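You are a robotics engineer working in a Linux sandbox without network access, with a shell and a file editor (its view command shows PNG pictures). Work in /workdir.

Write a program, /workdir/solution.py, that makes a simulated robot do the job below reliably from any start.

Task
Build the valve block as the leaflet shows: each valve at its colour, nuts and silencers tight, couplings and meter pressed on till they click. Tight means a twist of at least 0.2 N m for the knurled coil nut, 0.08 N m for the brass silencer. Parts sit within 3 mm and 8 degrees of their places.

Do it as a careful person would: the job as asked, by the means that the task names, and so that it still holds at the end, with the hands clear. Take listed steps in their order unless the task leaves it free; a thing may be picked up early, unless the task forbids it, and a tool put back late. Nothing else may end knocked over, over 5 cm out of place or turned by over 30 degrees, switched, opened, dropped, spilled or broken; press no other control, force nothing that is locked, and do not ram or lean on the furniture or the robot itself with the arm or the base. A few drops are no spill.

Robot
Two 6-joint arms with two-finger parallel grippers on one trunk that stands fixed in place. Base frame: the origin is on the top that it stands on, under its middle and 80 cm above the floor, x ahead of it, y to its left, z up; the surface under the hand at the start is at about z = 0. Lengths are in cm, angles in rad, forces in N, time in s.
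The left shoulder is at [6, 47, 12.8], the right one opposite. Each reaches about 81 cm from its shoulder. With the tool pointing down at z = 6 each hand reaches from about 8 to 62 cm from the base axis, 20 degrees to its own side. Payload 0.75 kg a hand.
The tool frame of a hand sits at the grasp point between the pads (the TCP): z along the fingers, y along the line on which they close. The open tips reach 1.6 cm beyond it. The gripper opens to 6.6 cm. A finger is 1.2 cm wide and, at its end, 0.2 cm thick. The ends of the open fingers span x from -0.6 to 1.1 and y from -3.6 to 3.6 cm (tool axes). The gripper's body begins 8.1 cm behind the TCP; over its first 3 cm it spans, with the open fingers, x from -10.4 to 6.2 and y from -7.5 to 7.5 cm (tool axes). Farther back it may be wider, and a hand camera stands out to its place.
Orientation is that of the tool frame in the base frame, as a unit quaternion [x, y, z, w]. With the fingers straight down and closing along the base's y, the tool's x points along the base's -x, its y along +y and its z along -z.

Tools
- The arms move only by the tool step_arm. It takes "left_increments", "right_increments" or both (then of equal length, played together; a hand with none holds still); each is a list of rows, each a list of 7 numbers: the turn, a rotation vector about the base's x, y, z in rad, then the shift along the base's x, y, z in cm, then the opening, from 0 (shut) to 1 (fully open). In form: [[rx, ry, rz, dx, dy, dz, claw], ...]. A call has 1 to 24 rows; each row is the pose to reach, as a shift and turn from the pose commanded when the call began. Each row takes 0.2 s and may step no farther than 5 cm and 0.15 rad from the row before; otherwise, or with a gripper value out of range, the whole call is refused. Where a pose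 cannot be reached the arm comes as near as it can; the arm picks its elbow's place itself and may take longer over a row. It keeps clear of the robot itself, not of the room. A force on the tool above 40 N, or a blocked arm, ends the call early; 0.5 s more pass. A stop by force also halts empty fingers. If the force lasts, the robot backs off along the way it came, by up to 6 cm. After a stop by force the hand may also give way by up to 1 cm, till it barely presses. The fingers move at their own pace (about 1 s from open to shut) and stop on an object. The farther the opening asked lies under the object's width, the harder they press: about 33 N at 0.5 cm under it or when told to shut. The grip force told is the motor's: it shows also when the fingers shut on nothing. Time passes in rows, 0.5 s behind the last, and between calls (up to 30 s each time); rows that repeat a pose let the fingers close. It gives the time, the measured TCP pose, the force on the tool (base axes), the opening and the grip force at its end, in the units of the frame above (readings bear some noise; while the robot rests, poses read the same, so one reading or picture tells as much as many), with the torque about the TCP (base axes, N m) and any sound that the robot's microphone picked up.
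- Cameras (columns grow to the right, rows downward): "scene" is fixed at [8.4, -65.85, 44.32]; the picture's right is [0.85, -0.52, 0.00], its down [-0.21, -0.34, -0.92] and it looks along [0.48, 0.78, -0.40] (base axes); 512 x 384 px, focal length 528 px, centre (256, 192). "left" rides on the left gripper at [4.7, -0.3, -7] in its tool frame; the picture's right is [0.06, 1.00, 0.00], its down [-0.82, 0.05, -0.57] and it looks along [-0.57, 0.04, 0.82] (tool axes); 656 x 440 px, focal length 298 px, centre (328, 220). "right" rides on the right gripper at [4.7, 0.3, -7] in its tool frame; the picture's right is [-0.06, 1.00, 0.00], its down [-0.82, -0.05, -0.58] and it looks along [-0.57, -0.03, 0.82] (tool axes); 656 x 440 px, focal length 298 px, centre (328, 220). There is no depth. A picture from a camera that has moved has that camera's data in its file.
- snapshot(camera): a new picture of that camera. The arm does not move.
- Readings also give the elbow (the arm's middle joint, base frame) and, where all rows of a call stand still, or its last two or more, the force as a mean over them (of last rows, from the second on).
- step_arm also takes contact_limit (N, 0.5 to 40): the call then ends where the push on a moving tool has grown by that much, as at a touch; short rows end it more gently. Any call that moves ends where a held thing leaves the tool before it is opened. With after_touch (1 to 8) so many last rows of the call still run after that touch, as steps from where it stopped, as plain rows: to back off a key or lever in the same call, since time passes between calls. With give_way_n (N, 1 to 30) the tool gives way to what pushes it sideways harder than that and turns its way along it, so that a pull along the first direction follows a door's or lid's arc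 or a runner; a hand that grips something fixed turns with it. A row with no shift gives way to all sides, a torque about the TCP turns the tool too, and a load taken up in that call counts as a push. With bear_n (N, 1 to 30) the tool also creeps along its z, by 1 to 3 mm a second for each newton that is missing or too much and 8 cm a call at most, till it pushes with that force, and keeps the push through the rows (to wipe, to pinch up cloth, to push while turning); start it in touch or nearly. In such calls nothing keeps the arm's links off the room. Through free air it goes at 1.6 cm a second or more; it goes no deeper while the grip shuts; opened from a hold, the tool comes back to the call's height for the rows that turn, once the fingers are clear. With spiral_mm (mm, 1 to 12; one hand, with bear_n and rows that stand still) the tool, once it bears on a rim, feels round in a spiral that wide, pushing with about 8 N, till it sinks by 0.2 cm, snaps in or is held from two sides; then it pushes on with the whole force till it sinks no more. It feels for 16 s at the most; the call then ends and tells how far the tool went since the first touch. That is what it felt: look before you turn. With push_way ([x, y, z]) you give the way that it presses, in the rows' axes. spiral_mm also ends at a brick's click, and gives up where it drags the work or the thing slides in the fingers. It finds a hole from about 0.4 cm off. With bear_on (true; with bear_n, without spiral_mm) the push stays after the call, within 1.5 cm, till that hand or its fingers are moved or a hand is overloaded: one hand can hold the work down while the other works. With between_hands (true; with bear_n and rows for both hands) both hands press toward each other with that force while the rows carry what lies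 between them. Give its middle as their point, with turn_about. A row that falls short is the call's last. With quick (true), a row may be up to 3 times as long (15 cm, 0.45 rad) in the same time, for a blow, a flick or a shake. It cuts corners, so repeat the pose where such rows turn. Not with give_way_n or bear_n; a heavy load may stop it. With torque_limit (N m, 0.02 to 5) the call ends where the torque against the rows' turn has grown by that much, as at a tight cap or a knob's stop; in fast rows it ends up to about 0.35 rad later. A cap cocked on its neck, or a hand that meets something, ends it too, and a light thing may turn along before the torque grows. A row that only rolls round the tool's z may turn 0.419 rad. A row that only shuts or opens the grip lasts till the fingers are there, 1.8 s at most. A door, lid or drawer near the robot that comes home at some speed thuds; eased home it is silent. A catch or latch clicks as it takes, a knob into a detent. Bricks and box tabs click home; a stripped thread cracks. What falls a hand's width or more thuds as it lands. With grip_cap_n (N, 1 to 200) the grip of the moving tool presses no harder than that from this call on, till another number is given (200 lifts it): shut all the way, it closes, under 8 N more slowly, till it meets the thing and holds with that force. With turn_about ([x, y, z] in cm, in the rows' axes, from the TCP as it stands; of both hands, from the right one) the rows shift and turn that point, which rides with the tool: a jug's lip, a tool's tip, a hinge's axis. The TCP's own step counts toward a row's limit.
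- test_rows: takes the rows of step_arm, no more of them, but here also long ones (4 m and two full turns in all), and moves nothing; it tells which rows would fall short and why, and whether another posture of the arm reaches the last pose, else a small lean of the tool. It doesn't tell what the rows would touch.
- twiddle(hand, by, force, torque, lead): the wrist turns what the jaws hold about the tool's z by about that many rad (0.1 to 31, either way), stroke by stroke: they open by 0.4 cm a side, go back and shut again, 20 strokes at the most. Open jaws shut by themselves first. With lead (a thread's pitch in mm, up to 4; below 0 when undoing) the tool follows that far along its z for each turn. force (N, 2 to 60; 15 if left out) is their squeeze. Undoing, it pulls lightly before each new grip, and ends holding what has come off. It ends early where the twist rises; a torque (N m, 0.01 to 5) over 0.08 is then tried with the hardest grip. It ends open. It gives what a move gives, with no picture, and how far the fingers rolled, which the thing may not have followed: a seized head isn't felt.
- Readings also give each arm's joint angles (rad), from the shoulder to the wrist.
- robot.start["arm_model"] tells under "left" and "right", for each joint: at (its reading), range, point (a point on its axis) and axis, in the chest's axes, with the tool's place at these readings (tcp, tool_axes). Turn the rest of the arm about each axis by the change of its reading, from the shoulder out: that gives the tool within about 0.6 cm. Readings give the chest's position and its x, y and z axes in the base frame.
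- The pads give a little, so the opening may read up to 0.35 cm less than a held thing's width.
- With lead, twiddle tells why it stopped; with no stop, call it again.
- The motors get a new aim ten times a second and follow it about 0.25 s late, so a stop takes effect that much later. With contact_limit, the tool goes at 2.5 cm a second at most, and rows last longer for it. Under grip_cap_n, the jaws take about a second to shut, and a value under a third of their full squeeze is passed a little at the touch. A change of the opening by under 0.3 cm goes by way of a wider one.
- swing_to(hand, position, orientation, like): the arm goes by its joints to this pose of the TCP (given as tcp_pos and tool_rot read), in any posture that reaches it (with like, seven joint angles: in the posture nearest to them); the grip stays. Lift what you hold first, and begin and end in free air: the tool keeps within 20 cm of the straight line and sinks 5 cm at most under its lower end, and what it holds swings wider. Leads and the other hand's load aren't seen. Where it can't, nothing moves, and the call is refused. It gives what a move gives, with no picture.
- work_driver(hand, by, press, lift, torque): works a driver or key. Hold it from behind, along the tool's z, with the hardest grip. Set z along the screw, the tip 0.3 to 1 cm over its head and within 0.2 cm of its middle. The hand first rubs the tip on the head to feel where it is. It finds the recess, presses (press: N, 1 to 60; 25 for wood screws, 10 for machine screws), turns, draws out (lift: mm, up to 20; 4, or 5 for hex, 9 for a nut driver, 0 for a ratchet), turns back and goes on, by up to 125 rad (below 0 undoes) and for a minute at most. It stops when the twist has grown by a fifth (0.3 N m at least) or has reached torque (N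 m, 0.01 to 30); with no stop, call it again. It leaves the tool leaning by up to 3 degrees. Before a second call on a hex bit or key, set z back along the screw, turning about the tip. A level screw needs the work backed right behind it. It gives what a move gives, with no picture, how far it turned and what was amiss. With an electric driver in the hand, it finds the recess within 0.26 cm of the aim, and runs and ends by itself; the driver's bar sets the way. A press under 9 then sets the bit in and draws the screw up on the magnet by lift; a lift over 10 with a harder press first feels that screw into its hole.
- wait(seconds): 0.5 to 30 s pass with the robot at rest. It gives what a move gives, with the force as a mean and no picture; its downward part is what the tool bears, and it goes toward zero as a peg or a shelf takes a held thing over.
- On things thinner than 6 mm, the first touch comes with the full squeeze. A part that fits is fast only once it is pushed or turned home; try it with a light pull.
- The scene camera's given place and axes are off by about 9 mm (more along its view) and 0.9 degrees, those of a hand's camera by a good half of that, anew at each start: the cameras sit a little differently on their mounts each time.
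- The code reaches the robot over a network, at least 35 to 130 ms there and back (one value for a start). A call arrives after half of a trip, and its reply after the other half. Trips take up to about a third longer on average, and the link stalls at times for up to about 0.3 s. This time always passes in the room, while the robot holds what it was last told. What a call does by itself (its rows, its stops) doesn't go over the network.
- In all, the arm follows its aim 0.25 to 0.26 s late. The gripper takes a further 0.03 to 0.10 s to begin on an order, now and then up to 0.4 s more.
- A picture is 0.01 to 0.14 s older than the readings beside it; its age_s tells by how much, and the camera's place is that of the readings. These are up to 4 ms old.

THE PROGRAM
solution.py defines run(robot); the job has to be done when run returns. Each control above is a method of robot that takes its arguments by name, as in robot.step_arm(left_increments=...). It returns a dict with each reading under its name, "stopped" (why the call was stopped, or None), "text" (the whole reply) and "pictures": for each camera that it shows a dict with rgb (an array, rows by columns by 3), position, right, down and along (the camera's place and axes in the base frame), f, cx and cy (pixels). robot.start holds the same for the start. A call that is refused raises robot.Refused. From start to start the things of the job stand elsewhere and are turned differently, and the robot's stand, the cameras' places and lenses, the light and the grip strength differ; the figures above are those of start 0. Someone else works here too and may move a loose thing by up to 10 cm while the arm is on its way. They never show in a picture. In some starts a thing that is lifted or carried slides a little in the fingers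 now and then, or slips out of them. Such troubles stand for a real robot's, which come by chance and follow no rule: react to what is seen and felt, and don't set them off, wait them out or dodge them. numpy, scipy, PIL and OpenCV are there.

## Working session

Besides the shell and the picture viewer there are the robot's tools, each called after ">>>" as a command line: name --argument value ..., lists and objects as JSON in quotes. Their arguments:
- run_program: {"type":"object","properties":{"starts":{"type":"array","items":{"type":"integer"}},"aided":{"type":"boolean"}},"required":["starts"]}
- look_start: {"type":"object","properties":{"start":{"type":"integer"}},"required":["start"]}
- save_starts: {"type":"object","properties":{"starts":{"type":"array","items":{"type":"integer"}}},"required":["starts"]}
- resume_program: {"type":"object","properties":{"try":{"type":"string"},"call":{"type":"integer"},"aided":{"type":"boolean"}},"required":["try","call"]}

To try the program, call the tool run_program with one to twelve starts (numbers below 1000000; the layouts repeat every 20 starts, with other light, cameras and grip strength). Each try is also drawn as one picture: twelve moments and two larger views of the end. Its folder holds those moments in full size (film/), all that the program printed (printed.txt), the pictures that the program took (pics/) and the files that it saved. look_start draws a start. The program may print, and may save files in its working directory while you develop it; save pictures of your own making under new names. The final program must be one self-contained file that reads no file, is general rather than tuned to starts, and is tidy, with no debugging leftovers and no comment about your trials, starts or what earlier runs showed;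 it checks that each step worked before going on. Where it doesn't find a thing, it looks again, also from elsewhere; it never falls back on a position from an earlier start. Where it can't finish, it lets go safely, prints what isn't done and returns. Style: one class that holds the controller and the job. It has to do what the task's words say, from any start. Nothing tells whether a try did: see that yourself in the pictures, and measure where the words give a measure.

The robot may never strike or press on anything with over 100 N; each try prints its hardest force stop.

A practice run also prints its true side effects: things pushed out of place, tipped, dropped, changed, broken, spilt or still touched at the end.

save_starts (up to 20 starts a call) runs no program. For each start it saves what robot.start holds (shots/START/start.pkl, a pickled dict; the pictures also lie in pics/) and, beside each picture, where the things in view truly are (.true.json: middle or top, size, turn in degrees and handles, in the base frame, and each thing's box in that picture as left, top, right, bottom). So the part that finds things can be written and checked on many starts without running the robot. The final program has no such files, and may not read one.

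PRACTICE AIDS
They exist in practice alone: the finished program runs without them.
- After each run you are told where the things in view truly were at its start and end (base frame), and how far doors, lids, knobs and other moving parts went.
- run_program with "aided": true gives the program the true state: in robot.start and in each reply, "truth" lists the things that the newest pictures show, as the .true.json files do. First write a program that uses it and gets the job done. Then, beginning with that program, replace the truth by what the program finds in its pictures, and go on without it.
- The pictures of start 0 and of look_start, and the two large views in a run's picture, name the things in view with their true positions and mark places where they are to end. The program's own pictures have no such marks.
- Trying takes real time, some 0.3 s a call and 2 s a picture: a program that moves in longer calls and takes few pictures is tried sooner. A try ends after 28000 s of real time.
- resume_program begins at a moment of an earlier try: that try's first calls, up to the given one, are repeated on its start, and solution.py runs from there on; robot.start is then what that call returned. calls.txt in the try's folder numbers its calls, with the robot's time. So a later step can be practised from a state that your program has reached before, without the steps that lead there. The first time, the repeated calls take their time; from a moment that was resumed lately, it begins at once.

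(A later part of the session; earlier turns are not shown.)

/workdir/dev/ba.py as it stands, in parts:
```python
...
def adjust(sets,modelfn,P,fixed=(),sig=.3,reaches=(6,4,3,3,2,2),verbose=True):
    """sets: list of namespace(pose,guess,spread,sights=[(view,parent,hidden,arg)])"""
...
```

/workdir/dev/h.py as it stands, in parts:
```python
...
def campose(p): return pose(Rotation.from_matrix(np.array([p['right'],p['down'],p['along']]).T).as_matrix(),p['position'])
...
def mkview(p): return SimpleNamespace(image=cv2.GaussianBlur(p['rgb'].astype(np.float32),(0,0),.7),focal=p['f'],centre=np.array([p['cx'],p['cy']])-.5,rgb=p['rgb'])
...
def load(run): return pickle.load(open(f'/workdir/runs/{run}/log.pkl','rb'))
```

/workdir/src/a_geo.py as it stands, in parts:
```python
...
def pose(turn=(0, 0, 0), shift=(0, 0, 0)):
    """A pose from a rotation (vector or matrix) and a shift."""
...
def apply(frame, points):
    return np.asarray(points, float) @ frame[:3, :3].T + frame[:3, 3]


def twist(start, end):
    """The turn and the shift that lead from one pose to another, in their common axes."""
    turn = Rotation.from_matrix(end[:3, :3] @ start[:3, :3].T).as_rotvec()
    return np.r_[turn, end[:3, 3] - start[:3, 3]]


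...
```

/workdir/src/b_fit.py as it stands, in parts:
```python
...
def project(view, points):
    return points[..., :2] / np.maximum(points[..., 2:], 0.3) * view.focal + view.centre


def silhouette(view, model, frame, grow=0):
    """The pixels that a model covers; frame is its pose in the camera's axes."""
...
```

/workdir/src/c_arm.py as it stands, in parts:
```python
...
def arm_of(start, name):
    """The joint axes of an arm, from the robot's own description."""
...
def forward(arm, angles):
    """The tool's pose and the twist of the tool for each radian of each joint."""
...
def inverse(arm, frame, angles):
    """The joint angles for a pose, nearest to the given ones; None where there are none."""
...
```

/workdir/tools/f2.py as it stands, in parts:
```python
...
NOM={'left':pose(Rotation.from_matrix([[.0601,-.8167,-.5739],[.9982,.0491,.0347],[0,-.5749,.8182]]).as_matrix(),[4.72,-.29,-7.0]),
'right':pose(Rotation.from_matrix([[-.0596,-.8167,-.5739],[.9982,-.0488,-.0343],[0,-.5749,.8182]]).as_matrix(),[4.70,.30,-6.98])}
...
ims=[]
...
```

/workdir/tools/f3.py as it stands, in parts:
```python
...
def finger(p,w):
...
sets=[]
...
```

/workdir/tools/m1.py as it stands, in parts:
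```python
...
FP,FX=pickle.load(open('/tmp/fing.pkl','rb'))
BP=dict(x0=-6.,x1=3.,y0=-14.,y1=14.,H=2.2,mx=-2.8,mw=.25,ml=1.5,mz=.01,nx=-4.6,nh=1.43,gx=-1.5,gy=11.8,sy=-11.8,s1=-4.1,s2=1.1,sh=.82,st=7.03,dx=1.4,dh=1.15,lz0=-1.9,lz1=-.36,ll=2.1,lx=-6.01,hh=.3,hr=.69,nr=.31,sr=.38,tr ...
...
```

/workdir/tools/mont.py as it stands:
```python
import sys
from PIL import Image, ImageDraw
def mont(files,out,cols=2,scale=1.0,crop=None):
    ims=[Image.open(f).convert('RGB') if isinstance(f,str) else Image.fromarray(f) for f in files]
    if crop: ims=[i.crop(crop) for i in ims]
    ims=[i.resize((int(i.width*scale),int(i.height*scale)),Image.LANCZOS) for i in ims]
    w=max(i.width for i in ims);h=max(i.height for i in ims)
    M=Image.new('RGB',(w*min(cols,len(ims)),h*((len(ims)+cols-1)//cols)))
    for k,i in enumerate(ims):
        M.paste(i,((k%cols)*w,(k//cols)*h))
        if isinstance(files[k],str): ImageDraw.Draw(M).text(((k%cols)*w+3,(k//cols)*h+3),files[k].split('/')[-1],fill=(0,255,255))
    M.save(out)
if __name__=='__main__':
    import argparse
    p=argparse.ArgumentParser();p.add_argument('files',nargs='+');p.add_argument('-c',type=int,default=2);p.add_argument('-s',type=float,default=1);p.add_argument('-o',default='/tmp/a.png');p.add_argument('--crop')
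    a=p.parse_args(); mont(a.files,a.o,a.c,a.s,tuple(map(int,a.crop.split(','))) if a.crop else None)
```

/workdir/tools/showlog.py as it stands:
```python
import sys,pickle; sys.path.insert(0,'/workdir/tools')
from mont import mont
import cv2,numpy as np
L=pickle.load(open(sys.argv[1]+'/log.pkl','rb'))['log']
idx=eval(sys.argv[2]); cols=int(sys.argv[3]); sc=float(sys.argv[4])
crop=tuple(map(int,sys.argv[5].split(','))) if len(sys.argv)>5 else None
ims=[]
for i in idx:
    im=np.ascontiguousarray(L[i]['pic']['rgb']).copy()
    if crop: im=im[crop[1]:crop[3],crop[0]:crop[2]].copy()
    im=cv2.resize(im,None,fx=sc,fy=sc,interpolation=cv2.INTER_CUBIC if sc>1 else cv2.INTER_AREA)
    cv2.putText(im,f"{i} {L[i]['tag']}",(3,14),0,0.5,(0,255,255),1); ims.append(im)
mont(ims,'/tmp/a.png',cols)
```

```bash
cd /workdir; cat > tools/m2.py <<'E'
import sys; sys.path.insert(0,'tools')
from m1 import *
out=pickle.load(open('/tmp/m1.pkl','rb')); sets=[]
for (s,h),(X,res) in out.items():
    if s>105: continue
    D=load(f'007_start{s}')
    for i,C,sc,inf in res:
        if sc>.75:
            l=D['log'][i]; v=mkview(l['pic']); hid=silhouette(v,finger(FP,l['read'][h+'_grip_width']),inv(X),4)
            sets.append(SimpleNamespace(pose=C,guess=C,spread=[.1]*3+[3]*3,sights=[(v,np.eye(4),hid,0)]))
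BP['S']=6
P=adjust(sets[::2],block,BP,fixed=('mz','S'),reaches=(3,2,2))
pickle.dump(P,open('/tmp/BP.pkl','wb'))
E
time python tools/m2.py
cat > tools/m3.py <<'E'
import sys; sys.path.insert(0,'tools')
from m1 import *
from scipy.optimize import least_squares
out=pickle.load(open('/tmp/m1.pkl','rb'))
def grav(arm,q):
    frame,axes,points=np.eye(4),[],[]
    for axis,point,angle in zip(arm.axes,arm.points,q-arm.home):
        axes.append(frame[:3,:3]@axis); points.append(apply(frame,point)); turn=cv2.Rodrigues(axis*angle)[0]; frame=frame@pose(turn,point-turn@point)
    T=frame@arm.tool;A=axes;P=points
    pts=[(P[1]+P[2])/2,(P[2]+P[4])/2,(P[4]+T[:3,3])/2+T[:3,:3]@[-.5,0,0]]; tau=np.zeros(6)
    for j in range(6):
        for k,(p,m) in enumerate(zip(pts,[.8,.9,.9])):
            if j<=(1,3,5)[k]: tau[j]+=A[j]@np.cross(p-P[j],[0,0,-9.81*m])/100
    return tau
data={}
for (s,h),(X,res) in out.items():
    D=load(f'007_start{s}'); arm=arm_of(D['start'],h); g=np.array(sorted([t['centre'] for t in D['start']['truth'] if 'gasket' in t['name']],key=lambda c:c[1])[1]); rows=[]
    for i,C,sc,inf in res:
        if sc>.75:
            l=D['log'][i]; q=inverse(arm,campose(l['pic'])@inv(NOM[h]),np.array(l['read'][h+'_joint angles'])[JOINTS]); rows.append((q,inv(C)@inv(X),grav(arm,q),i))
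    data[s,h]=(arm,rows,np.array([g[0]-12.1,g[1]-19.5,4.5]))
pickle.dump(data,open('/tmp/m3.pkl','wb'))
for mode in(0,1):
  HE=[];R=[]
  for (s,h),(arm,rows,W) in data.items():
    def res(x):
        r=[]
        for q,tb,g,i in rows:
            d=twist(forward(arm,q+x[:6]+mode*x[12:18]*g)[0]@pose(x[6:9],x[9:12]),pose(x[18:21],W)@tb); r+=[d[:3]/DEG/3,d[3:]]
        return np.r_[np.concatenate(r),x[:6]*1,x[6:9]*5,x[9:12]*.1,x[12:18]*10,x[18:21]*100]
    o=least_squares(res,np.zeros(21),loss='soft_l1',f_scale=.07); x=o.x; r=o.fun[:6*len(rows)].reshape(-1,6); R.append(r); HE.append(x)
    print(s,h[0],'off',x[:6]/DEG,'he',x[6:9]/DEG,x[9:12],'k',x[12:18]/DEG if mode else '','rms',np.sqrt((r[:,3:]**2).mean(0)))
  R=np.vstack(R); HE=np.array(HE); print('rms',np.sqrt((R**2).mean(0))*[3,3,3,1,1,1],'he mean',HE[:,6:9].mean(0)/DEG,HE[:,9:12].mean(0),'sd',HE[:,6:9].std(0)/DEG,HE[:,9:12].std(0),'k',HE[:,12:18].mean(0)/DEG)
E
time python tools/m3.py
```

```text
reach 3 err 0.331
reach 2 err 0.285
reach 2 err 0.276
{'x0': -5.978, 'x1': 2.979, 'y0': -13.944, 'y1': 13.937, 'H': 2.118, 'mx': -2.793, 'mw': 0.246, 'ml': 1.496, 'mz': 0.01, 'nx': -4.591, 'nh': 1.422, 'gx': -1.484, 'gy': 11.797, 'sy': -11.828, 's1': -4.088, 's2': 1.113, 'sh': 0.812, 'st': 7.016, 'dx': 1.407, 'dh': 1.157, 'lz0': -1.934, 'lz1': -0.388, 'll': 2.105, 'lx': -5.975, 'hh': 0.296, 'hr': 0.694, 'nr': 0.318, 'sr': 0.387, 'tr': 0.387, 'tr2': 0.393, 'dr': 0.242, 'nt': 0.21, 'nc': 0.212, 'S': 6.0}
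sd {'x0': 0.005, 'x1': 0.007, 'y0': 0.01, 'y1': 0.01, 'H': 0.021, 'mx': 0.004, 'mw': 0.001, 'ml': 0.003, 'nx': 0.004, 'nh': 0.039, 'gx': 0.007, 'gy': 0.007, 'sy': 0.008, 's1': 0.007, 's2': 0.009, 'sh': 0.015, 'st': 0.013, 'dx': 0.009, 'dh': 0.026, 'lz0': 0.011, 'lz1': 0.011, 'll': 0.005, 'lx': 0.006, 'hh': 0.009, 'hr': 0.002, 'nr': 0.003, 'sr': 0.004, 'tr': 0.003, 'tr2': 0.003, 'dr': 0.006, 'nt': 0.027, 'nc': 0.04}
100 l off [-0.48 -0.44  0.36  1.34 -0.11  1.73] he [ 0.19 -0.07 -0.06] [ 0.26  0.02 -0.08] k  rms [0.05 0.03 0.05]
100 r off [ 1.12 -0.56  0.59 -1.   -1.8  -1.81] he [-0.26 -0.2  -0.07] [ 0.27 -0.02  0.1 ] k  rms [0.04 0.02 0.06]
101 l off [ 1.9  -0.98  1.73 -1.81 -4.2   1.06] he [ 0.09 -0.28 -0.04] [ 0.33 -0.06 -0.02] k  rms [0.06 0.09 0.15]
101 r off [ 0.93  0.22  0.08 -1.56 -0.55 -0.91] he [ 0.03 -0.18 -0.04] [0.22 0.01 0.04] k  rms [0.04 0.03 0.1 ]
102 l off [ 0.16  0.99 -0.8  -2.43  1.99 -2.69] he [ 0.07 -0.07  0.09] [ 0.52 -0.11 -0.69] k  rms [0.06 0.06 0.07]
102 r off [-0.02  0.47 -0.5  -0.89  1.13  1.57] he [-0.26 -0.16  0.06] [ 0.21 -0.02 -0.09] k  rms [0.03 0.04 0.07]
103 l off [ 0.24  0.86 -1.02 -1.76  1.85  0.55] he [ 0.28 -0.1  -0.02] [ 0.21  0.01 -0.14] k  rms [0.07 0.07 0.1 ]
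103 r off [ 0.57  0.17 -0.22 -1.44  0.13  2.44] he [-0.22 -0.17  0.08] [ 0.23  0.01 -0.08] k  rms [0.02 0.02 0.02]
104 l off [ 1.5  -0.59  0.8  -2.25 -2.24 -1.  ] he [ 0.06 -0.42  0.04] [0.44 0.06 0.02] k  rms [0.08 0.07 0.11]
104 r off [ 1.27  1.44 -1.54 -4.67  2.01 -1.49] he [-0.28 -0.2  -0.06] [ 0.18 -0.06  0.04] k  rms [0.13 0.11 0.16]
105 l off [-1.18 -0.08 -0.11  1.85  1.17  1.04] he [ 0.43 -0.13 -0.04] [ 0.24  0.02 -0.14] k  rms [0.03 0.04 0.04]
105 r off [-0.08 -0.39  0.44  0.57 -0.74  2.44] he [-0.31 -0.22  0.08] [ 0.28 -0.07 -0.01] k  rms [0.02 0.02 0.04]
106 l off [ 0.99  0.49  0.03 -2.88 -0.56 -0.8 ] he [-0.01 -0.36  0.03] [ 0.26  0.   -0.09] k  rms [0.1  0.04 0.1 ]
106 r off [ 0.66 -0.64  1.17 -0.02 -2.24 -0.42] he [-0.16 -0.21 -0.02] [ 0.31 -0.03 -0.01] k  rms [0.09 0.08 0.14]
107 l off [-0.9  -0.29  0.44  2.55  0.11  0.1 ] he [ 0.21 -0.25 -0.  ] [ 0.31  0.06 -0.05] k  rms [0.06 0.03 0.08]
107 r off [-0.9   0.7  -0.79  0.96  2.2  -2.41] he [-0.25 -0.15 -0.08] [ 0.21 -0.03 -0.14] k  rms [0.04 0.05 0.1 ]
108 l off [ 1.04  0.6  -0.55 -3.19  0.42 -1.37] he [ 0.11 -0.12  0.05] [ 0.25 -0.06 -0.11] k  rms [0.07 0.05 0.07]
108 r off [ 0.32  0.68 -0.48 -2.07  1.57 -1.62] he [-0.18 -0.14 -0.06] [ 0.19 -0.   -0.17] k  rms [0.03 0.02 0.05]
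109 l off [-0.46 -0.33  0.54  1.41 -0.33  0.75] he [ 0.3  -0.24 -0.03] [ 0.29  0.03 -0.14] k  rms [0.05 0.05 0.05]
109 r off [-1.95  0.17 -0.54  2.36  3.4   0.96] he [-0.34 -0.03  0.04] [ 0.22 -0.04 -0.11] k  rms [0.05 0.04 0.06]
110 l off [ 1.13 -0.29  0.38 -1.97 -1.51 -2.14] he [ 0.01 -0.34  0.08] [ 0.34 -0.02  0.05] k  rms [0.04 0.03 0.04]
110 r off [-0.34 -0.33  0.43  0.83 -0.2   2.82] he [-0.22 -0.2   0.09] [ 0.26 -0.   -0.05] k  rms [0.03 0.03 0.03]
111 l off [-0.57 -1.44  1.28  2.95 -1.49  1.52] he [ 0.3  -0.09 -0.06] [0.3  0.03 0.05] k  rms [0.1  0.03 0.13]
111 r off [ 0.13  0.58 -0.29 -0.98  0.53 -3.61] he [-0.29 -0.18 -0.11] [ 0.22 -0.05 -0.13] k  rms [0.05 0.05 0.08]
rms [0.15 0.25 0.09 0.06 0.05 0.09] he mean [-0.03 -0.19 -0.  ] [ 0.27 -0.01 -0.08] sd [0.23 0.09 0.06] [0.08 0.04 0.15] k [ 0. -0.  0.  0.  0. -0.]
100 l off [-0.47 -0.84  0.43  1.32 -0.1   1.74] he [ 0.19 -0.07 -0.06] [ 0.26  0.02 -0.06] k [-0.    0.05 -0.01  0.17 -0.06 -0.01] rms [0.05 0.02 0.03]
100 r off [ 1.14 -1.33  0.42 -1.04 -1.72 -1.79] he [-0.26 -0.21 -0.07] [ 0.25 -0.03  0.15] k [-0.    0.09  0.03  0.24 -0.01  0.  ] rms [0.04 0.02 0.02]
101 l off [ 1.94 -2.25  1.79 -1.89 -4.09  1.1 ] he [ 0.03 -0.29 -0.04] [ 0.32 -0.03  0.01] k [-0.    0.15 -0.02  0.21 -0.18 -0.01] rms [0.06 0.08 0.04]
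101 r off [ 0.95 -0.14  0.03 -1.6  -0.52 -0.88] he [ 0.02 -0.17 -0.03] [ 0.22 -0.    0.03] k [ 0.    0.05  0.01 -0.06 -0.08  0.  ] rms [0.04 0.03 0.09]
102 l off [ 0.14  1.28 -1.54 -2.41  1.95 -2.71] he [ 0.05 -0.04  0.09] [ 0.55 -0.11 -0.7 ] k [ 0.   -0.03  0.18 -0.31 -0.09  0.  ] rms [0.05 0.05 0.05]
102 r off [-0.03  0.88 -0.48 -0.89  1.06  1.55] he [-0.26 -0.14  0.06] [ 0.22 -0.01 -0.13] k [-0.   -0.05  0.   -0.31 -0.   -0.  ] rms [0.03 0.04 0.04]
103 l off [ 0.22  1.22 -1.81 -1.75  1.82  0.52] he [ 0.28 -0.09 -0.02] [ 0.23  0.   -0.16] k [ 0.   -0.05  0.2  -0.24 -0.01 -0.01] rms [0.06 0.07 0.06]
103 r off [ 0.58 -0.04 -0.38 -1.46  0.1   2.44] he [-0.21 -0.13  0.08] [ 0.24  0.   -0.09] k [ 0.    0.03  0.03 -0.19  0.04 -0.  ] rms [0.01 0.02 0.02]
104 l off [ 1.55 -2.02  1.06 -2.34 -2.17 -0.93] he [ 0.14 -0.45  0.04] [0.4  0.06 0.04] k [ 0.    0.17 -0.07  0.27  0.02 -0.01] rms [0.08 0.07 0.08]
104 r off [ 1.23  2.35 -1.52 -4.62  1.88 -1.54] he [-0.25 -0.14 -0.06] [ 0.19 -0.06 -0.02] k [ 0.   -0.13  0.01 -0.51 -0.    0.  ] rms [0.13 0.1  0.08]
105 l off [-1.2   0.05 -0.62  1.88  1.15  1.01] he [ 0.4  -0.12 -0.04] [ 0.24  0.01 -0.16] k [ 0.   -0.02  0.13 -0.11 -0.04 -0.  ] rms [0.03 0.04 0.03]
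105 r off [-0.06 -0.71  0.96  0.51 -0.78  2.48] he [-0.35 -0.18  0.08] [ 0.28 -0.07 -0.04] k [ 0.    0.04 -0.11 -0.11 -0.13 -0.  ] rms [0.02 0.02 0.01]
106 l off [ 1.   -0.83 -0.53 -2.92 -0.53 -0.78] he [ 0.01 -0.32  0.03] [ 0.28  0.02 -0.07] k [ 0.    0.16  0.12 -0.22  0.05  0.  ] rms [0.09 0.04 0.08]
106 r off [ 0.7  -1.35  2.45 -0.07 -2.2  -0.36] he [-0.19 -0.24 -0.01] [ 0.3  -0.03 -0.04] k [ 0.    0.1  -0.32  0.1  -0.09 -0.01] rms [0.08 0.08 0.06]
107 l off [-0.85 -0.98  0.46  2.49  0.14  0.16] he [ 0.26 -0.23 -0.01] [ 0.29  0.07 -0.05] k [ 0.    0.08 -0.01  0.04 -0.02 -0.  ] rms [0.06 0.03 0.04]
107 r off [-0.91  1.39 -0.46  0.99  2.15 -2.42] he [-0.27 -0.15 -0.08] [ 0.22 -0.03 -0.2 ] k [ 0.   -0.08 -0.07 -0.39 -0.04 -0.  ] rms [0.03 0.05 0.06]
108 l off [ 1.04  0.64 -1.25 -3.18  0.42 -1.38] he [ 0.1  -0.1   0.05] [ 0.26 -0.05 -0.11] k [-0.   -0.    0.17 -0.19  0.04 -0.01] rms [0.06 0.05 0.06]
108 r off [ 0.31  0.89 -0.71 -2.05  1.57 -1.64] he [-0.16 -0.14 -0.06] [ 0.2  -0.01 -0.18] k [-0.   -0.02  0.05 -0.1  -0.01  0.01] rms [0.03 0.02 0.04]
109 l off [-0.45 -0.5   0.97  1.39 -0.37  0.76] he [ 0.29 -0.22 -0.03] [ 0.29  0.03 -0.15] k [-0.    0.02 -0.09 -0.04 -0.09 -0.  ] rms [0.05 0.06 0.04]
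109 r off [-1.97  0.7  -0.18  2.38  3.37  0.96] he [-0.36 -0.04  0.04] [ 0.22 -0.03 -0.16] k [ 0.   -0.06 -0.09 -0.2  -0.01 -0.  ] rms [0.05 0.05 0.02]
110 l off [ 1.16 -0.88  0.19 -2.01 -1.48 -2.11] he [ 0.02 -0.33  0.07] [ 0.34 -0.01  0.07] k [ 0.    0.07  0.04  0.05  0.11 -0.  ] rms [0.04 0.03 0.02]
110 r off [-0.33 -0.46  0.72  0.81 -0.22  2.84] he [-0.22 -0.19  0.09] [ 0.26 -0.   -0.05] k [-0.    0.02 -0.07 -0.02 -0.04 -0.  ] rms [0.03 0.03 0.03]
111 l off [-0.54 -2.28  1.48  2.9  -1.45  1.55] he [ 0.27 -0.07 -0.06] [0.29 0.04 0.09] k [-0.    0.1  -0.05  0.13 -0.01 -0.  ] rms [0.11 0.03 0.06]
111 r off [ 0.13  0.88 -0.36 -0.97  0.44 -3.62] he [-0.28 -0.17 -0.11] [ 0.23 -0.05 -0.18] k [ 0.   -0.04  0.04 -0.29 -0.19  0.  ] rms [0.05 0.05 0.05]
rms [0.17 0.22 0.09 0.06 0.05 0.05] he mean [-0.03 -0.18 -0.  ] [ 0.27 -0.01 -0.09] sd [0.23 0.1  0.06] [0.07 0.04 0.16] k [ 0.    0.03  0.   -0.09 -0.03 -0.  ]
real	0m16.400s
user	0m18.568s
sys	0m0.398s

real	0m53.024s
user	0m52.859s
sys	0m0.215s
```

```bash
cd /workdir; python tools/showlog.py runs/005_start0 "range(20)" 4 1 "170,0,490,240"; python - <<'E'
import pickle,json
D=pickle.load(open('/workdir/runs/005_start0/log.pkl','rb'))
seen={}
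for l in D['log']:
    for t in l['truth']: seen[t['name'],tuple(t['centre'])]=t
for k,t in seen.items(): print({a:b for a,b in t.items() if a!='box'})
E
```

```text
{'name': 'valve gasket', 'centre': [47.1, 31.0, 3.3], 'size': [3.2, 4.1, 0.6], 'yaw': -90.0, 'tilt': 0, 'foot_top_z': [3.0, 3.6]}
{'name': 'blue valve', 'centre': [33.6, 24.0, 3.6], 'size': [3.2, 4.1, 2.6], 'yaw': -90.0, 'tilt': 0, 'foot_top_z': [2.3, 4.9]}
{'name': 'solenoid coil', 'centre': [25.2, 15.6, 3.6], 'size': [3.0, 3.0, 2.6], 'yaw': -3.0, 'tilt': 0, 'foot_top_z': [2.3, 4.9]}
{'name': 'valve gasket', 'centre': [47.1, 24.5, 3.3], 'size': [3.2, 4.1, 0.6], 'yaw': -90.0, 'tilt': 0, 'foot_top_z': [3.0, 3.6]}
{'name': 'yellow valve', 'centre': [46.2, 37.9, 2.7], 'size': [3.2, 4.1, 2.6], 'yaw': 2.0, 'tilt': 0, 'foot_top_z': [1.4, 4.0]}
{'name': 'solenoid coil', 'centre': [55.5, 23.5, 2.7], 'size': [3.0, 3.0, 2.6], 'yaw': 85.0, 'tilt': 0, 'foot_top_z': [1.4, 4.0]}
{'name': 'valve gasket', 'centre': [47.1, 18.0, 3.3], 'size': [3.2, 4.1, 0.6], 'yaw': -90.0, 'tilt': 0, 'foot_top_z': [3.0, 3.6]}
{'name': 'red valve', 'centre': [31.2, 30.1, 3.6], 'size': [3.2, 4.1, 2.6], 'yaw': -118.0, 'tilt': 0, 'foot_top_z': [2.3, 4.9]}
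{'name': 'solenoid coil', 'centre': [56.4, 3.7, 2.7], 'size': [3.0, 3.0, 2.6], 'yaw': 174.0, 'tilt': 0, 'foot_top_z': [1.4, 4.0]}
{'name': 'knurled coil nut', 'centre': [55.1, -3.0, 2.1], 'size': [2.6, 2.6, 1.5], 'yaw': 32.0, 'tilt': 0, 'foot_top_z': [1.4, 2.9]}
{'name': 'outlet coupling', 'centre': [42.3, -1.2, 3.6], 'size': [1.6, 1.6, 2.6], 'yaw': 26.0, 'tilt': 0, 'foot_top_z': [2.3, 4.9]}
{'name': 'knurled coil nut', 'centre': [52.2, -16.5, 2.1], 'size': [2.6, 2.6, 1.5], 'yaw': -11.0, 'tilt': 0, 'foot_top_z': [1.4, 2.9]}
{'name': 'outlet coupling', 'centre': [43.3, -13.8, 3.6], 'size': [1.6, 1.6, 2.6], 'yaw': -4.0, 'tilt': 0, 'foot_top_z': [2.3, 4.9]}
{'name': 'knurled coil nut', 'centre': [52.6, -21.2, 2.1], 'size': [2.6, 2.6, 1.5], 'yaw': -89.0, 'tilt': 0, 'foot_top_z': [1.4, 2.9]}
{'name': 'outlet coupling', 'centre': [40.0, -22.1, 3.6], 'size': [1.6, 1.6, 2.6], 'yaw': -90.0, 'tilt': 0, 'foot_top_z': [2.3, 4.9]}
{'name': 'brass silencer', 'centre': [33.5, -17.8, 3.8], 'size': [1.9, 1.6, 3.0], 'yaw': 98.0, 'tilt': 0, 'foot_top_z': [2.3, 5.3]}
{'name': 'solenoid coil', 'centre': [56.5, 26.5, 2.7], 'size': [3.0, 3.0, 2.6], 'yaw': 42.0, 'tilt': 0, 'foot_top_z': [1.4, 4.0]}
```

View /tmp/a.png

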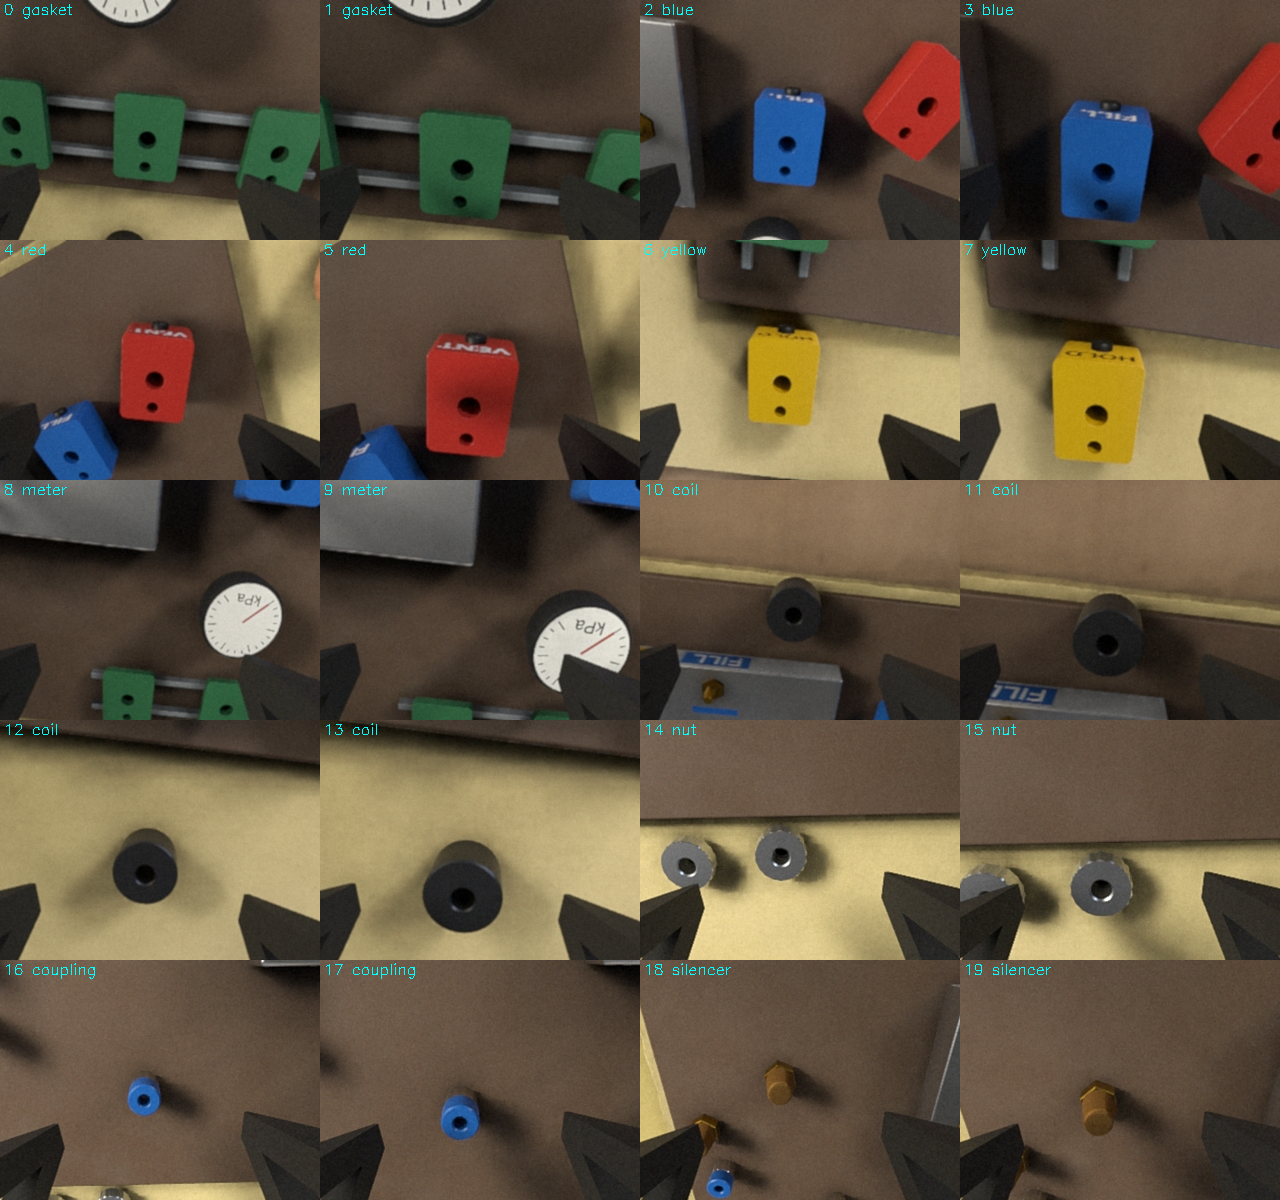

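```bash
cd /workdir; cat > tools/p0.py <<'E'
import sys; sys.path.insert(0,'tools')
from m1 import *
out=pickle.load(open('/tmp/m1.pkl','rb')); ims={k:[] for k in('meter','coupling','silencer','nut')}
for (s,h),(X,res) in out.items():
    D=load(f'007_start{s}'); T={}
    for l in D['log']:
        for t in l['truth']: T[t['name'],tuple(t['centre'])]=t
    g=np.array(sorted([t['centre'] for t in D['start']['truth'] if 'gasket' in t['name']],key=lambda c:c[1])[1]); W=np.array([g[0]-12.1,g[1]-19.5,4.5])
    if h=='left': print(s,W,[(n,np.array(c)-W,t['size']) for (n,c),t in T.items() if 'meter' in n],len(T))
    for i,C,sc,inf in res:
        if sc<.75: continue
        l=D['log'][i]; v=mkview(l['pic']); hid=silhouette(v,finger(FP,l['read'][h+'_grip_width']),inv(X),4); eye=inv(C)[:3,3]
        for n,c in [(n,np.array(c)-W) for n,c in T]+[('meter',np.array([6,19.5,0]))]:
            for k in ims:
                if k in n:
                    u=project(v,apply(C,c)); d=eye-c; el=np.arctan2(d[2],norm(d[:2]))/DEG; R=int(300*(3.6 if k=='meter' else 2.4)/apply(C,c)[2])
                    if R<u[0]<656-R and R<u[1]<440-R and not hid[int(u[1])-R//2:int(u[1])+R//2,int(u[0])-R//2:int(u[0])+R//2].any() and el<48:
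                        x,y=u.astype(int); ims[k].append((-R+el*.5,cv2.resize((255*(v.rgb[y-R:y+R,x-R:x+R]/255.)**.7).astype(np.uint8),(220,220),interpolation=cv2.INTER_CUBIC)))
mont([x[1] for k in ims for x in sorted(ims[k],key=lambda a:a[0])[:6]],'/tmp/a.png',6)
E
python tools/p0.py
```

```text
100 [35.   5.   4.5] [] 16
101 [35.   0.   4.5] [] 16
102 [35.  -5.   4.5] [] 16
103 [35.  10.   4.5] [] 16
104 [ 35.  -10.    4.5] [] 17
105 [30.  10.   4.5] [] 16
106 [ 35.  -10.    4.5] [] 16
107 [35.  -5.   4.5] [] 16
108 [30.   5.   4.5] [] 16
109 [30.   0.   4.5] [] 16
110 [ 35.  -10.    4.5] [] 16
111 [25.  -5.   4.5] [] 16
```

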